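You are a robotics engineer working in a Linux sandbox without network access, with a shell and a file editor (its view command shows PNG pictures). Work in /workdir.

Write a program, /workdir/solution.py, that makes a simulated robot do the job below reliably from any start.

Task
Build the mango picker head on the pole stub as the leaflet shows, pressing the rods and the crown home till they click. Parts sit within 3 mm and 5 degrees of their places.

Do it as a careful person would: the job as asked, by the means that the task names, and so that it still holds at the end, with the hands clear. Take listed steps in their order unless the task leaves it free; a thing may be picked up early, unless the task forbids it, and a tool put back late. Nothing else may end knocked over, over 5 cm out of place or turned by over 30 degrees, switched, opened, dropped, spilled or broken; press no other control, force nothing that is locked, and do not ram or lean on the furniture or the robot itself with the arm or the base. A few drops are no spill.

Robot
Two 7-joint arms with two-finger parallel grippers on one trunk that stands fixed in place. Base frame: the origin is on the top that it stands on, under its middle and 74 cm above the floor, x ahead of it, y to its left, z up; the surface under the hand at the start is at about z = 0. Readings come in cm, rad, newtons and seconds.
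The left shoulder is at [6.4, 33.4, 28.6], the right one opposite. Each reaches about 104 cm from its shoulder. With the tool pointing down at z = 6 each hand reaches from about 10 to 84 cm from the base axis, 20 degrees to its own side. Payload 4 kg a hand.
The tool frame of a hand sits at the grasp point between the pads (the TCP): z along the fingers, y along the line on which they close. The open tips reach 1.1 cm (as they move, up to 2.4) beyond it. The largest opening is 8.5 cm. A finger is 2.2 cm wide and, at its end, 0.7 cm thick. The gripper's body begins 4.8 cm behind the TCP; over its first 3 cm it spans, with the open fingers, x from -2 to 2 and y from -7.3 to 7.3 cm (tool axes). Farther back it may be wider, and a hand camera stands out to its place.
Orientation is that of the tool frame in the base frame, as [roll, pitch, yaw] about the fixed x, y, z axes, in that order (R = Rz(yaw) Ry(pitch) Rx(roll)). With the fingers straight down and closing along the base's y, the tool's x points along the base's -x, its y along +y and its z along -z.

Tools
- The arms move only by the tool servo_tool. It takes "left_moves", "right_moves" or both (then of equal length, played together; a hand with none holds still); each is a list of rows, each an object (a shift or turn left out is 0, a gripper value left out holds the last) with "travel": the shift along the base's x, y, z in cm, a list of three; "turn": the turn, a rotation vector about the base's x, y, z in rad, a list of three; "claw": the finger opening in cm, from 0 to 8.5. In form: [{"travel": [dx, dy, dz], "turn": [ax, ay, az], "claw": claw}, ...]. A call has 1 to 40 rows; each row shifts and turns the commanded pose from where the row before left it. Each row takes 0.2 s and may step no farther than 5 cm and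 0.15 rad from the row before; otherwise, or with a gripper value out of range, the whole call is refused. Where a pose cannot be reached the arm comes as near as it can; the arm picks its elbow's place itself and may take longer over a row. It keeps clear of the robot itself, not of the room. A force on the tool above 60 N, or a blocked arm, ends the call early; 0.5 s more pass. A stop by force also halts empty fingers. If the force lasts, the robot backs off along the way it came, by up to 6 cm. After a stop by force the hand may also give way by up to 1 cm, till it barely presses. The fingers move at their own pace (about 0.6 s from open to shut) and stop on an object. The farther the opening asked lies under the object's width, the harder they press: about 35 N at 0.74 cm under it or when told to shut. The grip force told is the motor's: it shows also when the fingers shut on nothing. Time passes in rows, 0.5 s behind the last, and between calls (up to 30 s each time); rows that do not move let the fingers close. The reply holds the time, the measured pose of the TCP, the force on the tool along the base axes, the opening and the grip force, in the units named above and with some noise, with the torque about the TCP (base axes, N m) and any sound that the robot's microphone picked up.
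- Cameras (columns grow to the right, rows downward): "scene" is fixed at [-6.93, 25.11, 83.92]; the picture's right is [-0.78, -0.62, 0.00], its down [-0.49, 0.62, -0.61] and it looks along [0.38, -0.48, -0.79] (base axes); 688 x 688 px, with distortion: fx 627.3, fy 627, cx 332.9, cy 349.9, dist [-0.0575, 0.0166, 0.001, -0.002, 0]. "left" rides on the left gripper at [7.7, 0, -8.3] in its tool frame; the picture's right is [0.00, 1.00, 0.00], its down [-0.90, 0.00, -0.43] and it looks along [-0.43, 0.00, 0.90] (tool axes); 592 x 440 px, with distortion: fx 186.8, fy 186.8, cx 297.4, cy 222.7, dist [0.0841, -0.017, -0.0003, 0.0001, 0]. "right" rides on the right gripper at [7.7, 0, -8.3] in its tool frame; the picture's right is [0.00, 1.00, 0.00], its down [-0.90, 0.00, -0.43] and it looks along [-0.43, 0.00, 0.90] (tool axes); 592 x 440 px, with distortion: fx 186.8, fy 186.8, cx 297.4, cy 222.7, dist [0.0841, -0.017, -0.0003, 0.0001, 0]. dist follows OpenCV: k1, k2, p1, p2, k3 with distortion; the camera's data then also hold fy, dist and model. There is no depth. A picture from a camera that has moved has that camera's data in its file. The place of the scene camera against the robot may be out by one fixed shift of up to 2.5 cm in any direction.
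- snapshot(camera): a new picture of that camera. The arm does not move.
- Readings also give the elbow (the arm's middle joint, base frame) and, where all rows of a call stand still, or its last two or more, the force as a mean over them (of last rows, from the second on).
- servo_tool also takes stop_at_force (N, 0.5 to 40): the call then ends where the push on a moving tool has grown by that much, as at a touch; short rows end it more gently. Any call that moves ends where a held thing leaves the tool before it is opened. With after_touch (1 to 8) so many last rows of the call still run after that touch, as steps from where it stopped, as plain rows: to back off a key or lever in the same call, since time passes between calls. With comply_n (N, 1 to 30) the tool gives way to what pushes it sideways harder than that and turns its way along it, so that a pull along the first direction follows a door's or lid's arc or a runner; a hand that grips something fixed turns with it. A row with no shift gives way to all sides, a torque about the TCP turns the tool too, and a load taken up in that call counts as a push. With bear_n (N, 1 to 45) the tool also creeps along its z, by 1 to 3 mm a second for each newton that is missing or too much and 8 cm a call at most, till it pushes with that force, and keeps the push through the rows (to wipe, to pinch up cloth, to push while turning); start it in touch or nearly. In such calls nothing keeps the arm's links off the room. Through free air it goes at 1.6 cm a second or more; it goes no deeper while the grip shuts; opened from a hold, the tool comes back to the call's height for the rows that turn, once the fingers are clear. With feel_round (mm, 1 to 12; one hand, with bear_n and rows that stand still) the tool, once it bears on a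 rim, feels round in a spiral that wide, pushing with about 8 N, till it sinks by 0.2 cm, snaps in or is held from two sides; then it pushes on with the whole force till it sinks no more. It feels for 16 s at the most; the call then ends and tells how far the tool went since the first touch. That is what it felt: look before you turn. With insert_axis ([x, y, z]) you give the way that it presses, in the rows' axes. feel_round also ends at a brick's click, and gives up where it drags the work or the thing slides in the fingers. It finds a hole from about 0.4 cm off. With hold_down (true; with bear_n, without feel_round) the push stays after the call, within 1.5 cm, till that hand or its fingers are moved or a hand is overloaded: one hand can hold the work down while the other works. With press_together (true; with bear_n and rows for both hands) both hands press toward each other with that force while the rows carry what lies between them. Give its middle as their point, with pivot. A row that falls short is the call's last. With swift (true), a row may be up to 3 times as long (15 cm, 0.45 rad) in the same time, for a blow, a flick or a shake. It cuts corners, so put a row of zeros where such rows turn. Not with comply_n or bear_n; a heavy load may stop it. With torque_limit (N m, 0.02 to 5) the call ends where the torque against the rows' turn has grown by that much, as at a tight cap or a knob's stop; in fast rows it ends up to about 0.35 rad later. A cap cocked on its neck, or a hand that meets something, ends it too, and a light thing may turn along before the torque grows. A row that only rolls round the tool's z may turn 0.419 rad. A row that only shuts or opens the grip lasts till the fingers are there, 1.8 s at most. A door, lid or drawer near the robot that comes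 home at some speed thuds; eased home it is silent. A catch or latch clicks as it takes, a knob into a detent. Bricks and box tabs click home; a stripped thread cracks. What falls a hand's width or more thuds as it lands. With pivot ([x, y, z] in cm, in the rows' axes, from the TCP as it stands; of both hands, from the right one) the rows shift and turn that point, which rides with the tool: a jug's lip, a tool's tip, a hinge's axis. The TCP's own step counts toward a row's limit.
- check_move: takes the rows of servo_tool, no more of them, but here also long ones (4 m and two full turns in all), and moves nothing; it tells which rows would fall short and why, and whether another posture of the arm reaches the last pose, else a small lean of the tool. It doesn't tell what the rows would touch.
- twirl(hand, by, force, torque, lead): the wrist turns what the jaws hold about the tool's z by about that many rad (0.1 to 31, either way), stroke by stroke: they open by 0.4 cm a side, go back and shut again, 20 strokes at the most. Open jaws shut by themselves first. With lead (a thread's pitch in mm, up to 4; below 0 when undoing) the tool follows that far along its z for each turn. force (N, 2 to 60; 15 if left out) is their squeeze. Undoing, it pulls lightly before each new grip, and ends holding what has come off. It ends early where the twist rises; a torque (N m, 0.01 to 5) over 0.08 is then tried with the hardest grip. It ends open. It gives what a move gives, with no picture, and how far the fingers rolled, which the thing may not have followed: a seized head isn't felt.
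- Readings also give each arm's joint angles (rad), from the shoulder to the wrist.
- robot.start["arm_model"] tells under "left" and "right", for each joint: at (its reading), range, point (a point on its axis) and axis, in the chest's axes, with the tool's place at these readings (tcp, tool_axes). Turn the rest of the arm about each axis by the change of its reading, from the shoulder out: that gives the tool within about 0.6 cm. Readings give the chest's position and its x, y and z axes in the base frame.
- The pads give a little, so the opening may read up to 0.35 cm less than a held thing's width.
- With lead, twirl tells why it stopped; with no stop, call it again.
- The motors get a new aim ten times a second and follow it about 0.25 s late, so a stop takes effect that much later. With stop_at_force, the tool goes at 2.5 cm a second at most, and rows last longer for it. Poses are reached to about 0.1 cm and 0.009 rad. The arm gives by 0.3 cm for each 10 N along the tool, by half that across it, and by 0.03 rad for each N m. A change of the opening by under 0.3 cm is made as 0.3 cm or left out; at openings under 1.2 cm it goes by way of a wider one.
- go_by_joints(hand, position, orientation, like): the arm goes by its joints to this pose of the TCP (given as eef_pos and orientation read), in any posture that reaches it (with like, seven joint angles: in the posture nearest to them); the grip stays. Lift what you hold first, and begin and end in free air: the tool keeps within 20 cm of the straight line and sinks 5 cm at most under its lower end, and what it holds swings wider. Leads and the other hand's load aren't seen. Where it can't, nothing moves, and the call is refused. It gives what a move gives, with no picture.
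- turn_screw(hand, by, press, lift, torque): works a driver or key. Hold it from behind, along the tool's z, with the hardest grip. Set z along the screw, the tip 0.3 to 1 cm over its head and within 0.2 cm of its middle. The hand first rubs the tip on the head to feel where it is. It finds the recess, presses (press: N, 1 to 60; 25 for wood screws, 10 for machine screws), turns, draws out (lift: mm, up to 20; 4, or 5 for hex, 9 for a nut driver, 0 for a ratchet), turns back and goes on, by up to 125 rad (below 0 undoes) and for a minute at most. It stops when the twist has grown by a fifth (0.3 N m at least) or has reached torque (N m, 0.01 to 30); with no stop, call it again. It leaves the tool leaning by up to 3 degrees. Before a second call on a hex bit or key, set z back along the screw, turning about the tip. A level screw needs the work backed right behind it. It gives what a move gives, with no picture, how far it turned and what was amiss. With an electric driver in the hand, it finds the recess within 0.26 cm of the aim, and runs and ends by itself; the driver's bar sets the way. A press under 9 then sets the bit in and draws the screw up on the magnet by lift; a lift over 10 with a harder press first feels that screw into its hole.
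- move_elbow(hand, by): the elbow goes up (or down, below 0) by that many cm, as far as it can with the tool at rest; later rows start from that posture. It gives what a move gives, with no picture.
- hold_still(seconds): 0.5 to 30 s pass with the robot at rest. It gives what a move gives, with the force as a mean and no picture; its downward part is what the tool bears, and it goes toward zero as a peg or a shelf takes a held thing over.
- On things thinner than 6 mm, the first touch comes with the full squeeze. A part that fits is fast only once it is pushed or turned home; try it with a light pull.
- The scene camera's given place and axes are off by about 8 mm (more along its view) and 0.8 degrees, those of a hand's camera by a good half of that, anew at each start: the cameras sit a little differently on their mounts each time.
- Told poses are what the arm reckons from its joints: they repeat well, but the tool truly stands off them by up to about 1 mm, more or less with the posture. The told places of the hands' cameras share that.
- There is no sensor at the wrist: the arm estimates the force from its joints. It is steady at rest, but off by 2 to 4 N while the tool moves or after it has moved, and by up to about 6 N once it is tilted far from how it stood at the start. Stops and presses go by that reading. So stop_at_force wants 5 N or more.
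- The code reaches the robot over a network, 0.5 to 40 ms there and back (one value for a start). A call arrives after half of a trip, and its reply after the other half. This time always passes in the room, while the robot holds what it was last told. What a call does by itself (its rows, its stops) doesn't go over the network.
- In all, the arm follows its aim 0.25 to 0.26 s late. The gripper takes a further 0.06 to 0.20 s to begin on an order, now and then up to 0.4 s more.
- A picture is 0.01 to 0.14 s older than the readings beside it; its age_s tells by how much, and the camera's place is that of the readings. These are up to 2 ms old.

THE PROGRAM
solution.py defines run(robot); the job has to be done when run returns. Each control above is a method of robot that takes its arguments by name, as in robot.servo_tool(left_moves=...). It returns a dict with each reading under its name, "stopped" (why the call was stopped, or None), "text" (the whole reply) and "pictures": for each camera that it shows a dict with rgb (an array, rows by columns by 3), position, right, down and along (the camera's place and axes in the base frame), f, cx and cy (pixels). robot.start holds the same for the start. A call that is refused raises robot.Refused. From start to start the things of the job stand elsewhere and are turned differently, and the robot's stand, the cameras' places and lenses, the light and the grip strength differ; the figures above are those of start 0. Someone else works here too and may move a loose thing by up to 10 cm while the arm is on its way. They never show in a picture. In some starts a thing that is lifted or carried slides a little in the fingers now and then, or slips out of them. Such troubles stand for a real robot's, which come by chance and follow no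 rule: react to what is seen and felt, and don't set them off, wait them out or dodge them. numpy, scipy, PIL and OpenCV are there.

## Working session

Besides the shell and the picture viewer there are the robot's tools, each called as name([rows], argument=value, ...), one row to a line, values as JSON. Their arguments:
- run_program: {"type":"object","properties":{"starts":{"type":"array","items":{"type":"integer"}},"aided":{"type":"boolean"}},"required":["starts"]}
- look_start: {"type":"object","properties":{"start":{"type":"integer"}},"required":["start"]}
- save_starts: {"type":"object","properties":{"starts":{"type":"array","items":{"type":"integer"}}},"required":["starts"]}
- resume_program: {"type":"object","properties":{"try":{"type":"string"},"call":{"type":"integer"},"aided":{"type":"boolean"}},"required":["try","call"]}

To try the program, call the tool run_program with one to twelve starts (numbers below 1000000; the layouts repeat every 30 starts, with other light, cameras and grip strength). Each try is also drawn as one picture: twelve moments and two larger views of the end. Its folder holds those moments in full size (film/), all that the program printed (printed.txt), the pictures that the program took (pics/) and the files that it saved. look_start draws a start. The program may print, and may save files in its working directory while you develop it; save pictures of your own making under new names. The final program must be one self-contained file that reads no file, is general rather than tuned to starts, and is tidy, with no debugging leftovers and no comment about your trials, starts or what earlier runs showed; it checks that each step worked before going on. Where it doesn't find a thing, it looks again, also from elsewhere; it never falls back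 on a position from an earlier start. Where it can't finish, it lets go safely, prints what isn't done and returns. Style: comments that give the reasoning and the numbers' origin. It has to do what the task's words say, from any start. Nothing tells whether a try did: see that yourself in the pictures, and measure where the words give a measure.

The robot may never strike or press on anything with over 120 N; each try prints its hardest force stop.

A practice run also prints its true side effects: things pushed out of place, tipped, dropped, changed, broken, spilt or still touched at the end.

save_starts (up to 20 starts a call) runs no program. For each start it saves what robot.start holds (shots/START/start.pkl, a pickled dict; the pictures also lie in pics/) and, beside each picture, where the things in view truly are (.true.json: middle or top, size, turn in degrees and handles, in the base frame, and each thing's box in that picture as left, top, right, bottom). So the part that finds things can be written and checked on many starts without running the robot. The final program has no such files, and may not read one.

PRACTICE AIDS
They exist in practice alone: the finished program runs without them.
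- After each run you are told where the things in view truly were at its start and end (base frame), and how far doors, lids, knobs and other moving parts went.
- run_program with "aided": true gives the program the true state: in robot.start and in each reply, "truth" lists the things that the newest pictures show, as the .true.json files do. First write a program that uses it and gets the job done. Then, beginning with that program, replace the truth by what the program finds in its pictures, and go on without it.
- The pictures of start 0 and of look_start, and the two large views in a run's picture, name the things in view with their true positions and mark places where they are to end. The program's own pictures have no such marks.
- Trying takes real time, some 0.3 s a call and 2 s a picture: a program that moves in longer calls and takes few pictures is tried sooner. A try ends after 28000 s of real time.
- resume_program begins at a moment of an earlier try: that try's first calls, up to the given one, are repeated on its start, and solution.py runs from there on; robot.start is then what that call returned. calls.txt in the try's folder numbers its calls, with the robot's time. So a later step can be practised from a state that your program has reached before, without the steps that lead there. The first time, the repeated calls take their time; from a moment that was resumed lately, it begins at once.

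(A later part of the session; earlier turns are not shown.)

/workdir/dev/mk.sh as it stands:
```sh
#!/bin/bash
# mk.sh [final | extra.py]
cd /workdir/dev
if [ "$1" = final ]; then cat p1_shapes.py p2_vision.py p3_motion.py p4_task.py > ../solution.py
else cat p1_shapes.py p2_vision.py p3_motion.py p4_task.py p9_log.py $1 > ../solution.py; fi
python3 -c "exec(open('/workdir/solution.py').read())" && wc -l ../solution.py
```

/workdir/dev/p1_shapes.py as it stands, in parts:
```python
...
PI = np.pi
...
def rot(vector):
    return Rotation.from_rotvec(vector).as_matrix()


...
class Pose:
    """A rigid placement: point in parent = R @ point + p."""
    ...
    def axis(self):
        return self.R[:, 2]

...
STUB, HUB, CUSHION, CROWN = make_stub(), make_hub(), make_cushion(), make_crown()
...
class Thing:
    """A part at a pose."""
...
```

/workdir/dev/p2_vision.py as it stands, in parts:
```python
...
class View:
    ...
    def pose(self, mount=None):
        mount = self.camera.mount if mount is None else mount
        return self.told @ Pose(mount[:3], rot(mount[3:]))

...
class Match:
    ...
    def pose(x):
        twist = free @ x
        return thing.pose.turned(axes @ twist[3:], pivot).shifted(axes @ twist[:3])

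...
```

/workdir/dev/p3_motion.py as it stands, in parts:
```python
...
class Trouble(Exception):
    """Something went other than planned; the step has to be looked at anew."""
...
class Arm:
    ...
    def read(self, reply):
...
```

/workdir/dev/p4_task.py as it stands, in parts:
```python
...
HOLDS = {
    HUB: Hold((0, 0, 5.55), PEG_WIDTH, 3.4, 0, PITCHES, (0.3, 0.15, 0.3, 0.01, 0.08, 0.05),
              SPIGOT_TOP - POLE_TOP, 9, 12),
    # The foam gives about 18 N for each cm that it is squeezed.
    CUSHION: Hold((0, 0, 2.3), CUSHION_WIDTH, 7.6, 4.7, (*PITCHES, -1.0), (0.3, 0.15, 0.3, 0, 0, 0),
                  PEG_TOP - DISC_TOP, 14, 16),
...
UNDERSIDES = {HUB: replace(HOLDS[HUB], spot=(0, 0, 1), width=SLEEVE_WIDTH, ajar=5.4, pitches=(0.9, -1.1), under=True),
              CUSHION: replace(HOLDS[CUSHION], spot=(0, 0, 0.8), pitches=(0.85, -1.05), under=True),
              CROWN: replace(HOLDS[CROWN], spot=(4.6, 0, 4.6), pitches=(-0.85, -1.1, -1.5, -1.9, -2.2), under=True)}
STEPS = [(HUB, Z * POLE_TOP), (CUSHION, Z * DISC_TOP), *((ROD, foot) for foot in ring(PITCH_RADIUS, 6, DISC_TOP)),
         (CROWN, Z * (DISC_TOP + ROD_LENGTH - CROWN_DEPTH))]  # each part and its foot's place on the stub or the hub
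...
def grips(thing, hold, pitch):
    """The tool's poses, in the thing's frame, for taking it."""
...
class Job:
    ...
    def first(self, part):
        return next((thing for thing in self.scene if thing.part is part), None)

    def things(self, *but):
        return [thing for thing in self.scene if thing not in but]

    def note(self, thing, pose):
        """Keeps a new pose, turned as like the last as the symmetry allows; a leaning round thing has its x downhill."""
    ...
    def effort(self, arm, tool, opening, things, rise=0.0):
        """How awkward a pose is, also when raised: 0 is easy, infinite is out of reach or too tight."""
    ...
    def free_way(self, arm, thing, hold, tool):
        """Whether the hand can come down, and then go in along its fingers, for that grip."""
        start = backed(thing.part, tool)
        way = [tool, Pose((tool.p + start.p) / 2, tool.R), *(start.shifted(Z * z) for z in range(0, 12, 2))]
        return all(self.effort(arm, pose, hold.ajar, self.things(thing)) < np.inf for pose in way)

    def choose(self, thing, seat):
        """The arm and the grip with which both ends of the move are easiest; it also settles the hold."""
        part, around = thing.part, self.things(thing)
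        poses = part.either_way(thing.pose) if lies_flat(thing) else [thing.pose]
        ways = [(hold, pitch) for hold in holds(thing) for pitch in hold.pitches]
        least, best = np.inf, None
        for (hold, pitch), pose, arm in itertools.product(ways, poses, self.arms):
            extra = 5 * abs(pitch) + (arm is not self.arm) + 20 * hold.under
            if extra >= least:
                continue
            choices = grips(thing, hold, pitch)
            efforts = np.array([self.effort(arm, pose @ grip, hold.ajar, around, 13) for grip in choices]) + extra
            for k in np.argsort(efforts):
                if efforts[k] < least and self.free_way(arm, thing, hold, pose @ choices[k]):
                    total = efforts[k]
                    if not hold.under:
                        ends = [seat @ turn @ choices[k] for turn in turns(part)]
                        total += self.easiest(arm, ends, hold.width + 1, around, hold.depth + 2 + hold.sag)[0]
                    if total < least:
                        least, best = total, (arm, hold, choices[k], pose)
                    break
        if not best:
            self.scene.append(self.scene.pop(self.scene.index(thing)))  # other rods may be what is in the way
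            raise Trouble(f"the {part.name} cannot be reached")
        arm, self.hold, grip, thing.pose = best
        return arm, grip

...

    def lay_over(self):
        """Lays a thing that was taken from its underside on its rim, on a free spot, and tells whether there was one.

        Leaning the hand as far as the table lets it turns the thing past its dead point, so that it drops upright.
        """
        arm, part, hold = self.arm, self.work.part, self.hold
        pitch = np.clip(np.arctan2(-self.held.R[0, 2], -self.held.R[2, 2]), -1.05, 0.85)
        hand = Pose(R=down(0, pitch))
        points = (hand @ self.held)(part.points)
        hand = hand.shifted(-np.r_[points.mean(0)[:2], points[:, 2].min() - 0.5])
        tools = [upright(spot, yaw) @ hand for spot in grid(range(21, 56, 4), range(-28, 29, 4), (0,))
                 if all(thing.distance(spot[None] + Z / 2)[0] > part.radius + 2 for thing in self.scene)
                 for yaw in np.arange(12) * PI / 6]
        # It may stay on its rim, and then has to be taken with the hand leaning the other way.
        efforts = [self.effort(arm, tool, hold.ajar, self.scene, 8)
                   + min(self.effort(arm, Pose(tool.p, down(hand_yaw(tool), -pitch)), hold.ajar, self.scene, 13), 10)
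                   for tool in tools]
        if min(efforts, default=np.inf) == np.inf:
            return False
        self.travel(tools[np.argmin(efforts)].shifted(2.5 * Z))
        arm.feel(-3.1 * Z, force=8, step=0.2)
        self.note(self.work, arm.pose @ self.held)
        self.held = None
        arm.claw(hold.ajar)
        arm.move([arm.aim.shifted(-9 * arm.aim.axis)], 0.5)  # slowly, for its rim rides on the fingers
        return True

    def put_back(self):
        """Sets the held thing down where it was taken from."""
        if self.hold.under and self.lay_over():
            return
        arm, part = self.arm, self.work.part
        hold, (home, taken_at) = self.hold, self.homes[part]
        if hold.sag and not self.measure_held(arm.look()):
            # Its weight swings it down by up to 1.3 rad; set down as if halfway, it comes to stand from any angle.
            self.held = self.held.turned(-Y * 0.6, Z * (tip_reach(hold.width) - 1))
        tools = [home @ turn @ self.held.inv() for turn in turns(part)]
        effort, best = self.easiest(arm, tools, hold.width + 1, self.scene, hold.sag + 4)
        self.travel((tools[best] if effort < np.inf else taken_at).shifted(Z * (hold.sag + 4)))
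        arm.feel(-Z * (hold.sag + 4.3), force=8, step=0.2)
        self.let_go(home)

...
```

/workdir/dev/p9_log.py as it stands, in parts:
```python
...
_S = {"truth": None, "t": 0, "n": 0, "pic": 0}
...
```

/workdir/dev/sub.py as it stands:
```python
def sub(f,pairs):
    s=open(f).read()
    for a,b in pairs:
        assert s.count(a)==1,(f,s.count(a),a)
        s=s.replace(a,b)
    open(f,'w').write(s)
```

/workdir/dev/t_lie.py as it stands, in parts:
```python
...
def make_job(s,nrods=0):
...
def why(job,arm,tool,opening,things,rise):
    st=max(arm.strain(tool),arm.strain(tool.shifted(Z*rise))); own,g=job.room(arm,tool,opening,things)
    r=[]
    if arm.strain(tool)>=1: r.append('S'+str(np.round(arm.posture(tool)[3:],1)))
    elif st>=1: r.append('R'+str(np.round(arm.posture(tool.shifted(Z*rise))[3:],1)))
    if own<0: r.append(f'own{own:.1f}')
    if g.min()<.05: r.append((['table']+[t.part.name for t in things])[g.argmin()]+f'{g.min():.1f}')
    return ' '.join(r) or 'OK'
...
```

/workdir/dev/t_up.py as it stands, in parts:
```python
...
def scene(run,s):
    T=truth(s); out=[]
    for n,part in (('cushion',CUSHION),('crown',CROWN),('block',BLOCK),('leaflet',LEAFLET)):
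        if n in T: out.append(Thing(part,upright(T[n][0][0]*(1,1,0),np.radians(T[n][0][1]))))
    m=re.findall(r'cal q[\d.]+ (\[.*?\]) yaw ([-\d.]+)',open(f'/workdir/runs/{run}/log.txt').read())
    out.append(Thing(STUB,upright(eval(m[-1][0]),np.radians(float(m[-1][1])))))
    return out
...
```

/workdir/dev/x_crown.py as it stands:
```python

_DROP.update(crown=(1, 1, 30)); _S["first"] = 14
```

```bash
cd /workdir/dev; cat > /tmp/t2.py <<'EOF'
exec(open('/workdir/dev/t_lie.py').read())
for s,c in ((4,(25,18)),(10,(28,15))):
    job=make_job(s,6); job.scene.remove(job.first(CROWN))
    th=Thing(CROWN,None); job.note(th,Pose((*c,6.9),rot(X*PI)))
    hold=UNDERSIDES[CROWN]
    for pitch in (-0.7,-0.85):
      for arm in job.arms:
        for g in grips(th,hold,pitch):
            tool=th.pose@g; w=why(job,arm,tool,2.4,job.things(th),13)
            print(s,pitch,arm.side,round(np.degrees(np.arctan2(tool.axis[1],tool.axis[0]))),w, job.free_way(arm,th,hold,tool) if w=='OK' else '', job.effort(arm,tool,2.4,job.things(th),13) if w=='OK' else '')
EOF
OMP_NUM_THREADS=1 python3 /tmp/t2.py
```

```text
4 -0.7 right -180 OK False 2.4006133256907733
4 -0.7 right 120 hub-4.6  
4 -0.7 right 60 S[ 2.4  2.8  0.7 -3.1]  
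4 -0.7 right 0 OK True 2.6099085128042394
4 -0.7 right -60 S[ 0.2  0.4  2.  -2.5] own-5.3  
4 -0.7 right -120 S[ 0.  -0.1  2.2  3. ]  
4 -0.7 left -180 S[ 1.8 -0.2  1.2  3. ]  
4 -0.7 left 120 S[ 1.7  0.1  1.2 -3. ] hub-4.6  
4 -0.7 left 60 S[ 2.1  0.6  0.9 -3. ]  
4 -0.7 left 0 S[2.8 1.9 0.7 2.2] own-4.4  
4 -0.7 left -60 S[ 3.1 -2.5  1.5 -1.2] own-2.2  
4 -0.7 left -120 S[ 2.3 -0.8  0.8  3. ]  
4 -0.85 right -180 OK False 3.4151413724955497
4 -0.85 right 120 hub-5.2  
4 -0.85 right 60 S[2.5 2.8 1.1 3.1]  
4 -0.85 right 0 OK False 3.9969755910298415
4 -0.85 right -60 S[ 0.   0.5  2.2 -2.4] own-7.3  
4 -0.85 right -120 S[ 0.  -0.1  2.4  3. ]  
4 -0.85 left -180 S[ 1.7 -0.2  1.3  3. ]  
4 -0.85 left 120 S[ 1.6  0.1  1.4 -3.1] hub-5.2  
4 -0.85 left 60 S[ 2.   0.5  1.  -3. ]  
4 -0.85 left 0 S[2.7 1.7 0.7 2.2] own-5.0  
4 -0.85 left -60 S[ 3.  -2.3  1.  -1.3] own-2.2  
4 -0.85 left -120 S[ 2.2 -0.7  0.9  3.1]  
10 -0.7 right -180 leaflet-0.5  
10 -0.7 right 120 hub-1.3  
10 -0.7 right 60 S[2.4 3.  0.8 3.1]  
10 -0.7 right 0 OK True 2.754378247683435
10 -0.7 right -60 R[ 0.5  0.4  2.  -2.4] own-2.8  
10 -0.7 right -120 S[ 0.  -0.1  2.2  3.1]  
10 -0.7 left -180 S[ 1.6 -0.2  1.2  2.9] leaflet-0.5  
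10 -0.7 left 120 S[ 1.6  0.1  1.3 -3. ] hub-1.3  
10 -0.7 left 60 S[ 2.   0.6  1.  -2.9]  
10 -0.7 left 0 S[2.7 1.9 0.7 2.4]  
10 -0.7 left -60 S[ 3.1 -2.4  1.8 -1.6] own-1.0  
10 -0.7 left -120 S[ 2.2 -0.8  0.8  3. ]  
10 -0.85 right -180 leaflet-3.7  
10 -0.85 right 120 hub-1.6  
10 -0.85 right 60 S[2.5 3.  1.2 3.1] hub-0.0  
10 -0.85 right 0 OK False 3.9644125315739394
10 -0.85 right -60 S[ 0.   0.6  2.2 -2.4] own-4.2  
10 -0.85 right -120 S[ 0.  -0.1  2.4  3.1]  
10 -0.85 left -180 S[ 1.5 -0.3  1.4  3. ] leaflet-1.2  
10 -0.85 left 120 S[ 1.4  0.1  1.5 -3. ] hub-1.6  
10 -0.85 left 60 S[ 1.9  0.6  1.1 -2.9] hub-0.0  
10 -0.85 left 0 S[2.7 1.7 0.8 2.4] own-4.5  
10 -0.85 left -60 S[ 3.  -2.3  1.4 -1.4] own-0.9  
10 -0.85 left -120 S[ 2.1 -0.8  0.9  3. ]  
```

```bash
cd /workdir/dev; sed -i 's/spot=(4.6, 0, 4.6), pitches=(-0.85, -1.1, -1.5, -1.9, -2.2), under/spot=(4.5, 0, 5), pitches=(-0.7, -1.1, -1.5, -1.9, -2.2), under/' p4_task.py; OMP_NUM_THREADS=1 python3 /tmp/t.py | tail -1
python3 - <<'EOF'
import re,textwrap
s=open('p4_task.py').read()
a=s.index('    def lay_over'); b=s.index('    def put_back')
f=textwrap.dedent(s[a:b]).replace('def lay_over(self)','def _tip(self, pitch)')
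f=re.sub(r'    pitch = np.clip.*\n','',f)
open('x_side.py','w').write('\n'+f+'''
_H = HOLDS[CROWN]; HOLDS[CROWN] = replace(_H, pitches=(-0.75,)); _N = [0, 0]
def _set_in(self, place):
    _N[0] += 1; HOLDS[CROWN] = _H
    if _N[0] > 1: print("!! RETAKEN properly"); self.put_back(); raise SystemExit
    print("!! INJECT side", _tip(self, 0.85)); raise Trouble("INJECTED side")
Job.set_in = _set_in
_lay = Job.lay_over
def _lay2(self):
    _N[1] += 1
    if _N[1] == 1 and _S["rng"].random() < 0.6: print("!! INJECT down"); return _tip(self, -0.9)
    return _lay(self)
Job.lay_over = _lay2
STEPS[:-1] = []
''')
EOF
./mk.sh x_side.py
```

```text
[(('down', 'lay'), 18), (('down', 'n'), 30), (('down', 'take'), 18)]
1788 ../solution.py
```

run_program(starts=[0,5,7,13], aided=true)

```text
start 0: the program ran to its end; ended at 386 s after 141 calls; force stops 0; side effects: none; picture: runs/028_start0/film.png
truly, at the start (base frame, cm): picker hub middle [48.5, -9.4, 3.0], turned 73.0 degrees; fruit cushion middle [15.4, 9.8, 1.6], turned 128.0 degrees; basket rod middle [22.0, -22.6, 6.3], turned -76.0 degrees; basket rod middle [23.3, -27.4, 6.3], turned -76.0 degrees; basket rod middle [24.5, -32.3, 6.3], turned -76.0 degrees; basket rod middle [27.4, -21.2, 6.3], turned -76.0 degrees; basket rod middle [28.6, -26.0, 6.3], turned -76.0 degrees; basket rod middle [29.9, -30.9, 6.3], turned -76.0 degrees; finger crown middle [20.3, -3.8, 3.5], turned 27.0 degrees; leaflet middle [68.0, -7.1, 13.3], turned -90.0 degrees; rod block middle [26.0, -26.7, 1.7], turned -76.0 degrees
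truly, at the end (base frame, cm): picker hub middle [48.5, -9.4, 3.0], turned 73.0 degrees; fruit cushion middle [15.4, 9.8, 1.6], turned 128.0 degrees; basket rod middle [22.0, -22.6, 6.3], turned -76.0 degrees; basket rod middle [23.3, -27.4, 6.3], turned -76.0 degrees; basket rod middle [24.5, -32.3, 6.3], turned -76.0 degrees; basket rod middle [27.4, -21.2, 6.3], turned -76.0 degrees; basket rod middle [28.6, -26.0, 6.3], turned -76.0 degrees; basket rod middle [29.9, -30.9, 6.3], turned -76.0 degrees; finger crown middle [20.6, -3.8, 3.5], turned 27.0 degrees; rod block middle [26.0, -26.7, 1.7], turned -76.0 degrees; leaflet middle [68.0, -7.1, 13.3], turned -90.0 degrees
!! INJECT side True
Mishap with the crown: INJECTED side
found crown: ([45.4, 6.7, 4.6], 102)  | err [-0.04, -0.21, 0.04] dyaw -21.2 tilt 103 z [-3.5, 12.
Mishap with the crown: the crown has to be turned over first
!! INJECT down
found crown: ([53.0, 25.4, 3.4], 180)  | err [0.1, -0.16, -0.05] dyaw -0.1 tilt 180 z [0.0, 6.9]
Mishap with the crown: the crown has to be turned over first
found crown: ([42.5, 12.1, 4.6], 102)  | err [0.06, 0.05, -0.0] dyaw 0.4 tilt 103 z [-1.1, 10.4]
Mishap with the crown: the crown has to be turned over first
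found crown: ([44.9, 16.7, 4.6], 102)  | err [0.06, 0.0, 0.03] dyaw -20.7 tilt 103 z [-3.5, 12.7]
!! RETAKEN properly
!! CRASH Traceback (most recent call last):
SystemExit

calls 141 pics 38 cpu 62

start 5: the program ran to its end; ended at 193 s after 64 calls; force stops 0; side effects: none; picture: runs/028_start5/film.png
truly, at the start (base frame, cm): picker hub middle [29.6, 5.4, 3.0], turned 175.0 degrees; fruit cushion middle [44.6, 1.7, 1.6], turned 139.0 degrees; basket rod middle [33.6, -17.6, 6.3], turned -96.0 degrees; basket rod middle [33.0, -22.5, 6.3], turned -96.0 degrees; basket rod middle [32.4, -27.5, 6.3], turned -96.0 degrees; basket rod middle [39.0, -18.2, 6.3], turned -96.0 degrees; basket rod middle [38.5, -23.2, 6.3], turned -96.0 degrees; basket rod middle [37.9, -28.1, 6.3], turned -96.0 degrees; finger crown middle [22.0, 24.3, 3.5], turned 40.0 degrees; rod block middle [35.7, -22.8, 1.7], turned -96.0 degrees; leaflet middle [67.9, -4.1, 13.3], turned -79.0 degrees
truly, at the end (base frame, cm): picker hub middle [29.6, 5.4, 3.0], turned 175.0 degrees; fruit cushion middle [44.6, 1.7, 1.6], turned 139.0 degrees; basket rod middle [33.6, -17.6, 6.3], turned -96.0 degrees; basket rod middle [33.0, -22.5, 6.3], turned -96.0 degrees; basket rod middle [32.4, -27.5, 6.3], turned -96.0 degrees; basket rod middle [39.0, -18.2, 6.3], turned -96.0 degrees; basket rod middle [38.5, -23.2, 6.3], turned -96.0 degrees; basket rod middle [37.9, -28.1, 6.3], turned -96.0 degrees; finger crown middle [22.1, 24.3, 3.5], turned 100.0 degrees
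!! INJECT side True
Mishap with the crown: INJECTED side
found crown: ([43.9, 19.8, 4.6], 102)  | err [0.0, 0.03, -0.03] dyaw -0.0 tilt 103 z [-1.1, 10.4]
!! RETAKEN properly
!! CRASH Traceback (most recent call last):
SystemExit

calls 64 pics 18 cpu 16

start 7: the program ran to its end; ended at 227 s after 76 calls; force stops 0; side effects: none; picture: runs/028_start7/film.png
truly, at the start (base frame, cm): picker hub middle [17.7, -2.7, 3.0], turned 154.0 degrees; fruit cushion middle [42.3, 1.0, 1.6], turned -96.0 degrees; basket rod middle [38.4, -7.6, 6.3], turned -103.0 degrees; basket rod middle [37.3, -12.5, 6.3], turned -103.0 degrees; basket rod middle [36.2, -17.3, 6.3], turned -103.0 degrees; basket rod middle [43.8, -8.8, 6.3], turned -103.0 degrees; basket rod middle [42.7, -13.7, 6.3], turned -103.0 degrees; basket rod middle [41.6, -18.6, 6.3], turned -103.0 degrees; finger crown middle [30.1, 20.6, 3.5], turned 72.0 degrees; leaflet middle [66.7, 0.5, 13.3], turned -89.0 degrees; rod block middle [40.0, -13.1, 1.7], turned -103.0 degrees
truly, at the end (base frame, cm): picker hub middle [17.7, -2.7, 3.0], turned 154.0 degrees; fruit cushion middle [42.3, 1.0, 1.6], turned -96.0 degrees; basket rod middle [38.4, -7.6, 6.3], turned -103.0 degrees; basket rod middle [37.3, -12.5, 6.3], turned -103.0 degrees; basket rod middle [36.2, -17.3, 6.3], turned -103.0 degrees; basket rod middle [43.8, -8.8, 6.3], turned -103.0 degrees; basket rod middle [42.7, -13.7, 6.3], turned -103.0 degrees; basket rod middle [41.6, -18.6, 6.3], turned -103.0 degrees; finger crown middle [30.3, 20.8, 3.5], turned 72.0 degrees; rod block middle [40.0, -13.1, 1.7], turned -103.0 degrees; leaflet middle [66.7, 0.5, 13.3], turned -89.0 degrees
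!! INJECT side True
Mishap with the crown: INJECTED side
found crown: ([38.1, 16.3, 4.5], 103)  | err [-0.18, -0.15, -0.11] dyaw -0.8 tilt 103 z [-1.1, 10.
!! RETAKEN properly
!! CRASH Traceback (most recent call last):
SystemExit

calls 76 pics 20 cpu 19

start 13: the program ran to its end; ended at 224 s after 74 calls; force stops 0; side effects: none; picture: runs/028_start13/film.png
truly, at the start (base frame, cm): picker hub middle [9.2, 16.4, 3.0], turned 14.0 degrees; fruit cushion middle [34.5, 6.0, 1.6], turned -74.0 degrees; basket rod middle [21.7, -16.4, 6.3], turned -98.0 degrees; basket rod middle [21.0, -21.3, 6.3], turned -98.0 degrees; basket rod middle [20.3, -26.3, 6.3], turned -98.0 degrees; basket rod middle [27.1, -17.1, 6.3], turned -98.0 degrees; basket rod middle [26.4, -22.1, 6.3], turned -98.0 degrees; basket rod middle [25.8, -27.0, 6.3], turned -98.0 degrees; finger crown middle [27.0, 26.8, 3.5], turned -175.0 degrees; leaflet middle [62.2, -10.3, 13.3], turned -85.0 degrees; rod block middle [23.7, -21.7, 1.7], turned -98.0 degrees
truly, at the end (base frame, cm): picker hub middle [9.2, 16.4, 3.0], turned 14.0 degrees; fruit cushion middle [34.5, 6.0, 1.6], turned -74.0 degrees; basket rod middle [21.7, -16.4, 6.3], turned -98.0 degrees; basket rod middle [21.0, -21.3, 6.3], turned -98.0 degrees; basket rod middle [20.3, -26.3, 6.3], turned -98.0 degrees; basket rod middle [27.1, -17.1, 6.3], turned -98.0 degrees; basket rod middle [26.4, -22.1, 6.3], turned -98.0 degrees; basket rod middle [25.8, -27.0, 6.3], turned -98.0 degrees; finger crown middle [27.3, 26.6, 3.5], turned 124.0 degrees
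!! INJECT side True
Mishap with the crown: INJECTED side
found crown: ([37.5, -2.4, 4.5], 102)  | err [-0.01, 0.07, -0.1] dyaw -20.5 tilt 103 z [-3.5, 12.7
!! RETAKEN properly
!! CRASH Traceback (most recent call last):
SystemExit

calls 74 pics 20 cpu 21
```

```bash
cd /workdir/dev; cat > /tmp/ed6.py <<'EOF'
import sys; sys.path.insert(0,'/workdir/dev')
from sub import sub
sub('p4_task.py',[('pitches=(-0.7, -1.1, -1.5, -1.9, -2.2), under','pitches=(-2.2, -1.9, -1.5, -1.1, -0.7), under'),
('''            extra = 5 * abs(pitch) + (arm is not self.arm) + 20 * hold.under
''','''            extra = 5 * (2 * PI - abs(pitch) if hold.under else abs(pitch)) + (arm is not self.arm)
''')])
sub('x_side.py',[('''    _N[0] += 1; HOLDS[CROWN] = _H
    if _N[0] > 1: print("!! RETAKEN properly"); self.put_back(); raise SystemExit
''','''    if self.work.part is not CROWN: return _real(self, place)
    _N[0] += 1; HOLDS[CROWN] = _H
    if _N[0] > 1: print("!! RETAKEN", round(float(np.arcsin(-self.held.R[0, 2])), 2)); return _real(self, place)
'''),('Job.set_in = _set_in','_real = Job.set_in; Job.set_in = _set_in'),('STEPS[:-1] = []\n','')])
EOF
python3 /tmp/ed6.py; ./mk.sh x_side.py
```

```text
1788 ../solution.py
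```

run_program(starts=[0,5,7,13], aided=true)

```text
start 0: the program ran to its end; ended at 571 s after 271 calls; force stops 0; side effects: none; picture: runs/029_start0/film.png
truly, at the start (base frame, cm): picker hub middle [48.5, -9.4, 3.0], turned 73.0 degrees; fruit cushion middle [15.4, 9.8, 1.6], turned 128.0 degrees; basket rod middle [22.0, -22.6, 6.3], turned -76.0 degrees; basket rod middle [23.3, -27.4, 6.3], turned -76.0 degrees; basket rod middle [24.5, -32.3, 6.3], turned -76.0 degrees; basket rod middle [27.4, -21.2, 6.3], turned -76.0 degrees; basket rod middle [28.6, -26.0, 6.3], turned -76.0 degrees; basket rod middle [29.9, -30.9, 6.3], turned -76.0 degrees; finger crown middle [20.3, -3.8, 3.5], turned 27.0 degrees; leaflet middle [68.0, -7.1, 13.3], turned -90.0 degrees; rod block middle [26.0, -26.7, 1.7], turned -76.0 degrees
truly, at the end (base frame, cm): picker hub middle [34.0, -5.0, 8.0], turned 90.0 degrees; fruit cushion middle [33.9, -5.0, 10.6], turned 98.0 degrees; basket rod middle [38.1, -2.6, 14.5], turned -120.0 degrees; basket rod middle [33.9, -9.8, 14.5], turned -30.0 degrees; basket rod middle [29.8, -2.6, 14.5], turned 14.0 degrees; basket rod middle [38.1, -7.4, 14.5], turned -45.0 degrees; basket rod middle [29.8, -7.4, 14.5], turned -136.0 degrees; basket rod middle [34.0, -0.2, 14.5], turned -76.0 degrees; finger crown middle [20.3, -3.8, 3.5], turned 27.0 degrees
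Mishap with the crown: the crown cannot be reached
found crown: ([20.3, -3.9, 3.4], 0)  | err [-0.0, -0.13, -0.05] dyaw 0.4 tilt 0 z [0.0, 6.9]
Mishap with the crown: the crown cannot be reached
found crown: ([20.3, -3.9, 3.4], 0)  | err [-0.02, -0.12, -0.05] dyaw 0.3 tilt 0 z [0.0, 6.9]
Mishap with the crown: the crown cannot be reached
found crown: ([20.3, -3.9, 3.5], 0)  | err [-0.01, -0.13, -0.05] dyaw 0.3 tilt 0 z [0.0, 6.9]
Mishap with the crown: the crown cannot be reached
found crown: ([20.3, -3.9, 3.5], 0)  | err [-0.03, -0.11, -0.05] dyaw 0.4 tilt 0 z [0.0, 6.9]
Mishap with the crown: the crown cannot be reached
found crown: ([20.3, -3.9, 3.4], 0)  | err [-0.01, -0.12, -0.05] dyaw 0.3 tilt 0 z [0.0, 6.9]
Mishap with the crown: the crown cannot be reached
found crown: ([20.3, -3.9, 3.5], 0)  | err [-0.04, -0.13, -0.05] dyaw 0.4 tilt 0 z [0.0, 6.9]
Mishap with the crown: the crown cannot be reached
found crown: ([20.3, -3.9, 3.4], 0)  | err [-0.02, -0.12, -0.05] dyaw 0.4 tilt 0 z [0.0, 6.9]
Mishap with the crown: the crown cannot be reached
Stopped: the crown could not be fitted in 8 tries. Not fitted: crown
calls 271 pics 71 cpu 99

start 5: the program ran to its end; ended at 621 s after 324 calls; force stops 0; side effects: none; picture: runs/029_start5/film.png
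truly, at the start (base frame, cm): picker hub middle [29.6, 5.4, 3.0], turned 175.0 degrees; fruit cushion middle [44.6, 1.7, 1.6], turned 139.0 degrees; basket rod middle [33.6, -17.6, 6.3], turned -96.0 degrees; basket rod middle [33.0, -22.5, 6.3], turned -96.0 degrees; basket rod middle [32.4, -27.5, 6.3], turned -96.0 degrees; basket rod middle [39.0, -18.2, 6.3], turned -96.0 degrees; basket rod middle [38.5, -23.2, 6.3], turned -96.0 degrees; basket rod middle [37.9, -28.1, 6.3], turned -96.0 degrees; finger crown middle [22.0, 24.3, 3.5], turned 40.0 degrees; rod block middle [35.7, -22.8, 1.7], turned -96.0 degrees; leaflet middle [67.9, -4.1, 13.3], turned -79.0 degrees
truly, at the end (base frame, cm): picker hub middle [34.0, -5.0, 8.0], turned -30.0 degrees; fruit cushion middle [34.0, -5.0, 10.6], turned 124.0 degrees; basket rod middle [38.2, -2.6, 14.5], turned -180.0 degrees; basket rod middle [34.0, -9.8, 14.5], turned -31.0 degrees; basket rod middle [29.9, -2.6, 14.5], turned 30.0 degrees; basket rod middle [38.1, -7.4, 14.5], turned -61.0 degrees; basket rod middle [29.8, -7.4, 14.5], turned -105.0 degrees; basket rod middle [34.0, -0.2, 14.5], turned -90.0 degrees; finger crown middle [34.0, -5.0, 22.3], turned -30.0 degrees; rod block middle [35.7, -22.8, 1.7], turned -96.0 degrees
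Mishap with the hub: stopped in row 10 (left hand): the held thing left the tool; the commanded pose is now the measured one
found hub: ([30.9, 19.7, 3.0], 180)  | err [-0.05, 0.13, -0.0] dyaw 0.6 tilt 180 z [0.0, 6.0]
Mishap with the hub: the hub has to be turned over first
!! INJECT down
found hub: ([45.2, 16.4, 3.3], 39)  | err [0.02, 0.01, -0.02] dyaw 0.5 tilt 39 z [-2.7, 9.3]
!! INJECT side True
Mishap with the crown: INJECTED side
found crown: ([41.3, 11.3, 4.6], 102)  | err [0.02, -0.07, 0.03] dyaw -20.5 tilt 103 z [-3.5, 12.7
!! RETAKEN -0.75
The picker head is built; the six rods and the crown clicked.
calls 324 pics 69 cpu 87

start 7: the program ran to its end; ended at 602 s after 318 calls; force stops 0; side effects: none; picture: runs/029_start7/film.png
truly, at the start (base frame, cm): picker hub middle [17.7, -2.7, 3.0], turned 154.0 degrees; fruit cushion middle [42.3, 1.0, 1.6], turned -96.0 degrees; basket rod middle [38.4, -7.6, 6.3], turned -103.0 degrees; basket rod middle [37.3, -12.5, 6.3], turned -103.0 degrees; basket rod middle [36.2, -17.3, 6.3], turned -103.0 degrees; basket rod middle [43.8, -8.8, 6.3], turned -103.0 degrees; basket rod middle [42.7, -13.7, 6.3], turned -103.0 degrees; basket rod middle [41.6, -18.6, 6.3], turned -103.0 degrees; finger crown middle [30.1, 20.6, 3.5], turned 72.0 degrees; leaflet middle [66.7, 0.5, 13.3], turned -89.0 degrees; rod block middle [40.0, -13.1, 1.7], turned -103.0 degrees
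truly, at the end (base frame, cm): picker hub middle [34.0, 5.0, 8.0], turned 150.0 degrees; fruit cushion middle [33.9, 5.0, 10.6], turned -74.0 degrees; basket rod middle [38.1, 7.4, 14.5], turned 165.0 degrees; basket rod middle [33.9, 0.2, 14.5], turned -30.0 degrees; basket rod middle [29.8, 7.4, 14.5], turned -123.0 degrees; basket rod middle [38.1, 2.6, 14.5], turned -45.0 degrees; basket rod middle [29.8, 2.6, 14.5], turned 134.0 degrees; basket rod middle [34.0, 9.8, 14.5], turned -105.0 degrees; finger crown middle [34.0, 5.0, 22.3], turned -91.0 degrees; rod block middle [40.0, -13.1, 1.7], turned -103.0 degrees
!! INJECT side True
Mishap with the crown: INJECTED side
found crown: ([37.8, 16.6, 4.5], 103)  | err [-0.11, -0.11, -0.1] dyaw -0.7 tilt 103 z [-1.1, 10.4
Mishap with the crown: the crown has to be turned over first
!! INJECT down
found crown: ([19.6, -18.6, 4.7], 102)  | err [-0.09, -0.05, 0.14] dyaw 21.1 tilt 103 z [-3.5, 12.7
!! RETAKEN -0.74
The picker head is built; the six rods and the crown clicked.
calls 318 pics 63 cpu 56

start 13: the program ran to its end; ended at 547 s after 294 calls; force stops 0; side effects: none; picture: runs/029_start13/film.png
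truly, at the start (base frame, cm): picker hub middle [9.2, 16.4, 3.0], turned 14.0 degrees; fruit cushion middle [34.5, 6.0, 1.6], turned -74.0 degrees; basket rod middle [21.7, -16.4, 6.3], turned -98.0 degrees; basket rod middle [21.0, -21.3, 6.3], turned -98.0 degrees; basket rod middle [20.3, -26.3, 6.3], turned -98.0 degrees; basket rod middle [27.1, -17.1, 6.3], turned -98.0 degrees; basket rod middle [26.4, -22.1, 6.3], turned -98.0 degrees; basket rod middle [25.8, -27.0, 6.3], turned -98.0 degrees; finger crown middle [27.0, 26.8, 3.5], turned -175.0 degrees; leaflet middle [62.2, -10.3, 13.3], turned -85.0 degrees; rod block middle [23.7, -21.7, 1.7], turned -98.0 degrees
truly, at the end (base frame, cm): picker hub middle [29.0, -5.0, 8.0], turned 30.0 degrees; fruit cushion middle [29.0, -4.9, 10.6], turned -58.0 degrees; basket rod middle [33.1, -2.6, 14.5], turned -149.0 degrees; basket rod middle [29.0, -9.8, 14.5], turned -45.0 degrees; basket rod middle [24.8, -2.6, 14.5], turned 179.0 degrees; basket rod middle [33.1, -7.4, 14.5], turned -45.0 degrees; basket rod middle [24.8, -7.4, 14.5], turned -135.0 degrees; basket rod middle [29.0, -0.2, 14.5], turned -103.0 degrees; finger crown middle [29.0, -5.0, 22.3], turned 150.0 degrees; rod block middle [23.7, -21.8, 1.7], turned -98.0 degrees; leaflet middle [62.2, -10.3, 13.3], turned -85.0 degrees
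!! INJECT side True
Mishap with the crown: INJECTED side
found crown: ([37.1, 11.3, 4.6], 102)  | err [-0.08, 0.1, -0.02] dyaw -20.3 tilt 103 z [-3.5, 12.7
!! RETAKEN -0.55
The picker head is built; the six rods and the crown clicked.
calls 294 pics 59 cpu 41
```

```bash
cd /workdir/dev; ./mk.sh x_crown.py
```

```text
1749 ../solution.py
```

run_program(starts=[0,9,10,12,14], aided=true)

```text
start 0: the program ran to its end; ended at 518 s after 276 calls; force stops 0; side effects: none; picture: runs/030_start0/film.png
truly, at the start (base frame, cm): picker hub middle [48.5, -9.4, 3.0], turned 73.0 degrees; fruit cushion middle [15.4, 9.8, 1.6], turned 128.0 degrees; basket rod middle [22.0, -22.6, 6.3], turned -76.0 degrees; basket rod middle [23.3, -27.4, 6.3], turned -76.0 degrees; basket rod middle [24.5, -32.3, 6.3], turned -76.0 degrees; basket rod middle [27.4, -21.2, 6.3], turned -76.0 degrees; basket rod middle [28.6, -26.0, 6.3], turned -76.0 degrees; basket rod middle [29.9, -30.9, 6.3], turned -76.0 degrees; finger crown middle [20.3, -3.8, 3.5], turned 27.0 degrees; leaflet middle [68.0, -7.1, 13.3], turned -90.0 degrees; rod block middle [26.0, -26.7, 1.7], turned -76.0 degrees
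truly, at the end (base frame, cm): picker hub middle [34.0, -5.0, 8.0], turned 91.0 degrees; fruit cushion middle [34.0, -5.0, 10.6], turned 159.0 degrees; basket rod middle [38.1, -2.5, 14.5], turned -118.0 degrees; basket rod middle [34.1, -9.8, 14.5], turned -29.0 degrees; basket rod middle [29.8, -2.7, 14.5], turned 14.0 degrees; basket rod middle [38.2, -7.3, 14.5], turned -43.0 degrees; basket rod middle [29.9, -7.5, 14.5], turned -135.0 degrees; basket rod middle [33.9, -0.2, 14.5], turned -74.0 degrees; finger crown middle [34.0, -5.0, 22.3], turned 30.0 degrees; rod block middle [26.0, -26.9, 1.7], turned -75.0 degrees
!! INJECT drop of crown at row 16/18 #222
Mishap with the crown: INJECTED: the held thing left the tool
found crown: ([29.8, -0.7, 12.1], 48)  | err [-0.05, -0.14, 0.1] dyaw -0.5 tilt 48 z [5.8, 18.3]
The picker head is built; the six rods and the crown clicked.
calls 276 pics 57 cpu 36

start 9: the program ran to its end; ended at 561 s after 305 calls; force stops 0; side effects: none; picture: runs/030_start9/film.png
truly, at the start (base frame, cm): picker hub middle [34.2, 20.0, 3.0], turned -139.0 degrees; fruit cushion middle [20.9, 1.7, 1.6], turned -75.0 degrees; basket rod middle [29.2, -23.7, 6.3], turned -126.0 degrees; basket rod middle [26.3, -27.8, 6.3], turned -126.0 degrees; basket rod middle [23.4, -31.9, 6.3], turned -126.0 degrees; basket rod middle [33.7, -26.9, 6.3], turned -126.0 degrees; basket rod middle [30.7, -31.0, 6.3], turned -126.0 degrees; basket rod middle [27.8, -35.1, 6.3], turned -126.0 degrees; finger crown middle [48.3, -6.9, 3.5], turned -70.0 degrees; leaflet middle [66.8, 1.2, 13.3], turned -88.0 degrees; rod block middle [28.5, -29.4, 1.7], turned -126.0 degrees
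truly, at the end (base frame, cm): picker hub middle [34.0, -5.0, 8.0], turned -150.0 degrees; fruit cushion middle [34.0, -5.0, 10.6], turned -75.0 degrees; basket rod middle [38.2, -7.4, 14.5], turned -59.0 degrees; basket rod middle [29.8, -7.5, 14.5], turned 104.0 degrees; basket rod middle [34.0, -0.2, 14.5], turned -119.0 degrees; basket rod middle [34.0, -9.8, 14.5], turned -119.0 degrees; basket rod middle [29.8, -2.7, 14.5], turned -76.0 degrees; basket rod middle [38.1, -2.6, 14.5], turned 158.0 degrees; finger crown middle [34.0, -5.0, 22.3], turned 90.0 degrees; rod block middle [28.6, -29.4, 1.7], turned -125.0 degrees
Mishap with the rod: stopped in row 15 (left hand): the held thing left the tool; the commanded pose is now the measured one
found rod: ([40.0, -11.3, 1.5], 79)  | err [0.02, 0.1, 0.08] dyaw -0.0 tilt 79 z [-0.1, 2.9]
Mishap with the rod: the rod cannot be reached
found rod: ([40.0, -11.3, 1.6], 78)  | err [-0.01, 0.08, 0.2] dyaw -0.0 tilt 79 z [-0.1, 2.9]
!! INJECT drop of crown at row 15/18 #250
Mishap with the crown: INJECTED: the held thing left the tool
found crown: ([37.8, -10.6, 16.0], 59)  | err [0.01, 0.1, 0.09] dyaw 19.6 tilt 60 z [7.6, 24.1]
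The picker head is built; the six rods and the crown clicked.
calls 305 pics 67 cpu 57

start 10: the program ran to its end; ended at 578 s after 309 calls; force stops 0; side effects: none; picture: runs/030_start10/film.png
truly, at the start (base frame, cm): picker hub middle [22.3, 13.7, 3.0], turned -156.0 degrees; fruit cushion middle [48.4, 17.5, 1.6], turned -141.0 degrees; basket rod middle [16.0, -13.3, 6.3], turned -63.0 degrees; basket rod middle [18.3, -17.8, 6.3], turned -63.0 degrees; basket rod middle [20.5, -22.2, 6.3], turned -63.0 degrees; basket rod middle [20.9, -10.8, 6.3], turned -63.0 degrees; basket rod middle [23.2, -15.3, 6.3], turned -63.0 degrees; basket rod middle [25.4, -19.7, 6.3], turned -63.0 degrees; finger crown middle [34.6, 32.3, 3.5], turned 168.0 degrees; leaflet middle [54.0, -11.5, 13.3], turned -78.0 degrees; rod block middle [20.7, -16.5, 1.7], turned -63.0 degrees
truly, at the end (base frame, cm): picker hub middle [29.0, -5.0, 8.0], turned -150.0 degrees; fruit cushion middle [29.1, -5.0, 10.6], turned -158.0 degrees; basket rod middle [33.2, -2.6, 14.5], turned 61.0 degrees; basket rod middle [29.1, -9.8, 14.5], turned -30.0 degrees; basket rod middle [24.9, -2.6, 14.5], turned -151.0 degrees; basket rod middle [33.2, -7.4, 14.5], turned -59.0 degrees; basket rod middle [24.9, -7.4, 14.5], turned -45.0 degrees; basket rod middle [29.0, -0.2, 14.5], turned -58.0 degrees; finger crown middle [29.0, -5.0, 22.3], turned 30.0 degrees
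!! INJECT drop of crown at row 25/30 #223
Mishap with the crown: INJECTED: the held thing left the tool
found crown: ([32.5, 0.8, 10.2], 66)  | err [0.0, 0.09, 0.06] dyaw -22.6 tilt 66 z [1.7, 18.5]
Mishap with the crown: the crown is not in the fingers as it was taken
Mishap with the crown: the crown is not in the fingers as it was taken
found crown: ([33.3, 32.6, 3.5], 0)  | err [-0.01, 0.06, -0.05] dyaw -0.4 tilt 0 z [0.0, 6.9]
The picker head is built; the six rods and the crown clicked.
calls 309 pics 65 cpu 55

start 12: the program ran to its end; ended at 482 s after 281 calls; force stops 0; side effects: none; picture: runs/030_start12/film.png
truly, at the start (base frame, cm): picker hub middle [24.6, 2.4, 3.0], turned -24.0 degrees; fruit cushion middle [22.5, 19.3, 1.6], turned 53.0 degrees; basket rod middle [27.5, -12.1, 6.3], turned -91.0 degrees; basket rod middle [27.4, -17.1, 6.3], turned -91.0 degrees; basket rod middle [27.3, -22.1, 6.3], turned -91.0 degrees; basket rod middle [33.0, -12.2, 6.3], turned -91.0 degrees; basket rod middle [32.9, -17.2, 6.3], turned -91.0 degrees; basket rod middle [32.8, -22.2, 6.3], turned -91.0 degrees; finger crown middle [41.4, 35.0, 3.5], turned -145.0 degrees; rod block middle [30.2, -17.1, 1.7], turned -91.0 degrees; leaflet middle [64.7, -8.3, 13.3], turned -97.0 degrees
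truly, at the end (base frame, cm): picker hub middle [34.0, 0.0, 8.0], turned -30.0 degrees; fruit cushion middle [33.9, 0.0, 10.6], turned 70.0 degrees; basket rod middle [38.1, 2.4, 14.5], turned -132.0 degrees; basket rod middle [34.0, -4.8, 14.5], turned -30.0 degrees; basket rod middle [29.8, 2.4, 14.5], turned -152.0 degrees; basket rod middle [38.1, -2.4, 14.5], turned -31.0 degrees; basket rod middle [29.8, -2.4, 14.5], turned -45.0 degrees; basket rod middle [34.0, 4.8, 14.5], turned -89.0 degrees; finger crown middle [34.0, 0.0, 22.3], turned -90.0 degrees
!! INJECT drop of crown at row 12/27 #230
Mishap with the crown: INJECTED: the held thing left the tool
found crown: ([41.9, 14.6, 3.4], 0)  | err [0.05, -0.09, -0.05] dyaw 0.1 tilt 0 z [0.0, 6.9]
The picker head is built; the six rods and the crown clicked.
calls 281 pics 58 cpu 34

start 14: the program ran to its end; ended at 601 s after 320 calls; force stops 0; side effects: none; picture: runs/030_start14/film.png
truly, at the start (base frame, cm): picker hub middle [38.8, -0.5, 3.0], turned 21.0 degrees; fruit cushion middle [51.6, -19.2, 1.6], turned 75.0 degrees; basket rod middle [29.1, -25.8, 6.3], turned -91.0 degrees; basket rod middle [29.0, -30.8, 6.3], turned -91.0 degrees; basket rod middle [28.9, -35.8, 6.3], turned -91.0 degrees; basket rod middle [34.6, -25.9, 6.3], turned -91.0 degrees; basket rod middle [34.5, -30.9, 6.3], turned -91.0 degrees; basket rod middle [34.4, -35.9, 6.3], turned -91.0 degrees; finger crown middle [36.7, 26.5, 3.5], turned -1.0 degrees; rod block middle [31.8, -30.9, 1.7], turned -91.0 degrees; leaflet middle [68.5, -12.1, 13.3], turned -86.0 degrees
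truly, at the end (base frame, cm): picker hub middle [34.0, -15.0, 8.0], turned 90.0 degrees; fruit cushion middle [34.0, -15.0, 10.6], turned 60.0 degrees; basket rod middle [38.1, -12.6, 14.5], turned -173.0 degrees; basket rod middle [34.0, -19.8, 14.5], turned -91.0 degrees; basket rod middle [29.8, -12.6, 14.5], turned -13.0 degrees; basket rod middle [38.1, -17.4, 14.5], turned -76.0 degrees; basket rod middle [29.8, -17.4, 14.5], turned -121.0 degrees; basket rod middle [34.0, -10.2, 14.5], turned -102.0 degrees; finger crown middle [34.0, -15.0, 22.3], turned 30.0 degrees
Mishap with the hub: stopped in row 4 (left hand): the held thing left the tool; the commanded pose is now the measured one
found hub: ([42.0, -0.5, 3.2], 38)  | err [-0.1, 0.12, -0.13] dyaw 0.1 tilt 39 z [-2.7, 9.3]
Mishap with the hub: stopped in row 9 (left hand): the held thing left the tool; the commanded pose is now the measured one
found hub: ([41.2, -3.2, 3.0], 0)  | err [-0.13, 0.17, 0.0] dyaw 0.4 tilt 0 z [0.0, 6.0]
!! INJECT drop of crown at row 19/34 #269
Mishap with the crown: INJECTED: the held thing left the tool
found crown: ([44.2, 1.8, 3.4], 0)  | err [-0.14, 0.08, -0.05] dyaw 0.4 tilt 0 z [0.0, 6.9]
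The picker head is built; the six rods and the crown clicked.
calls 320 pics 69 cpu 90
```

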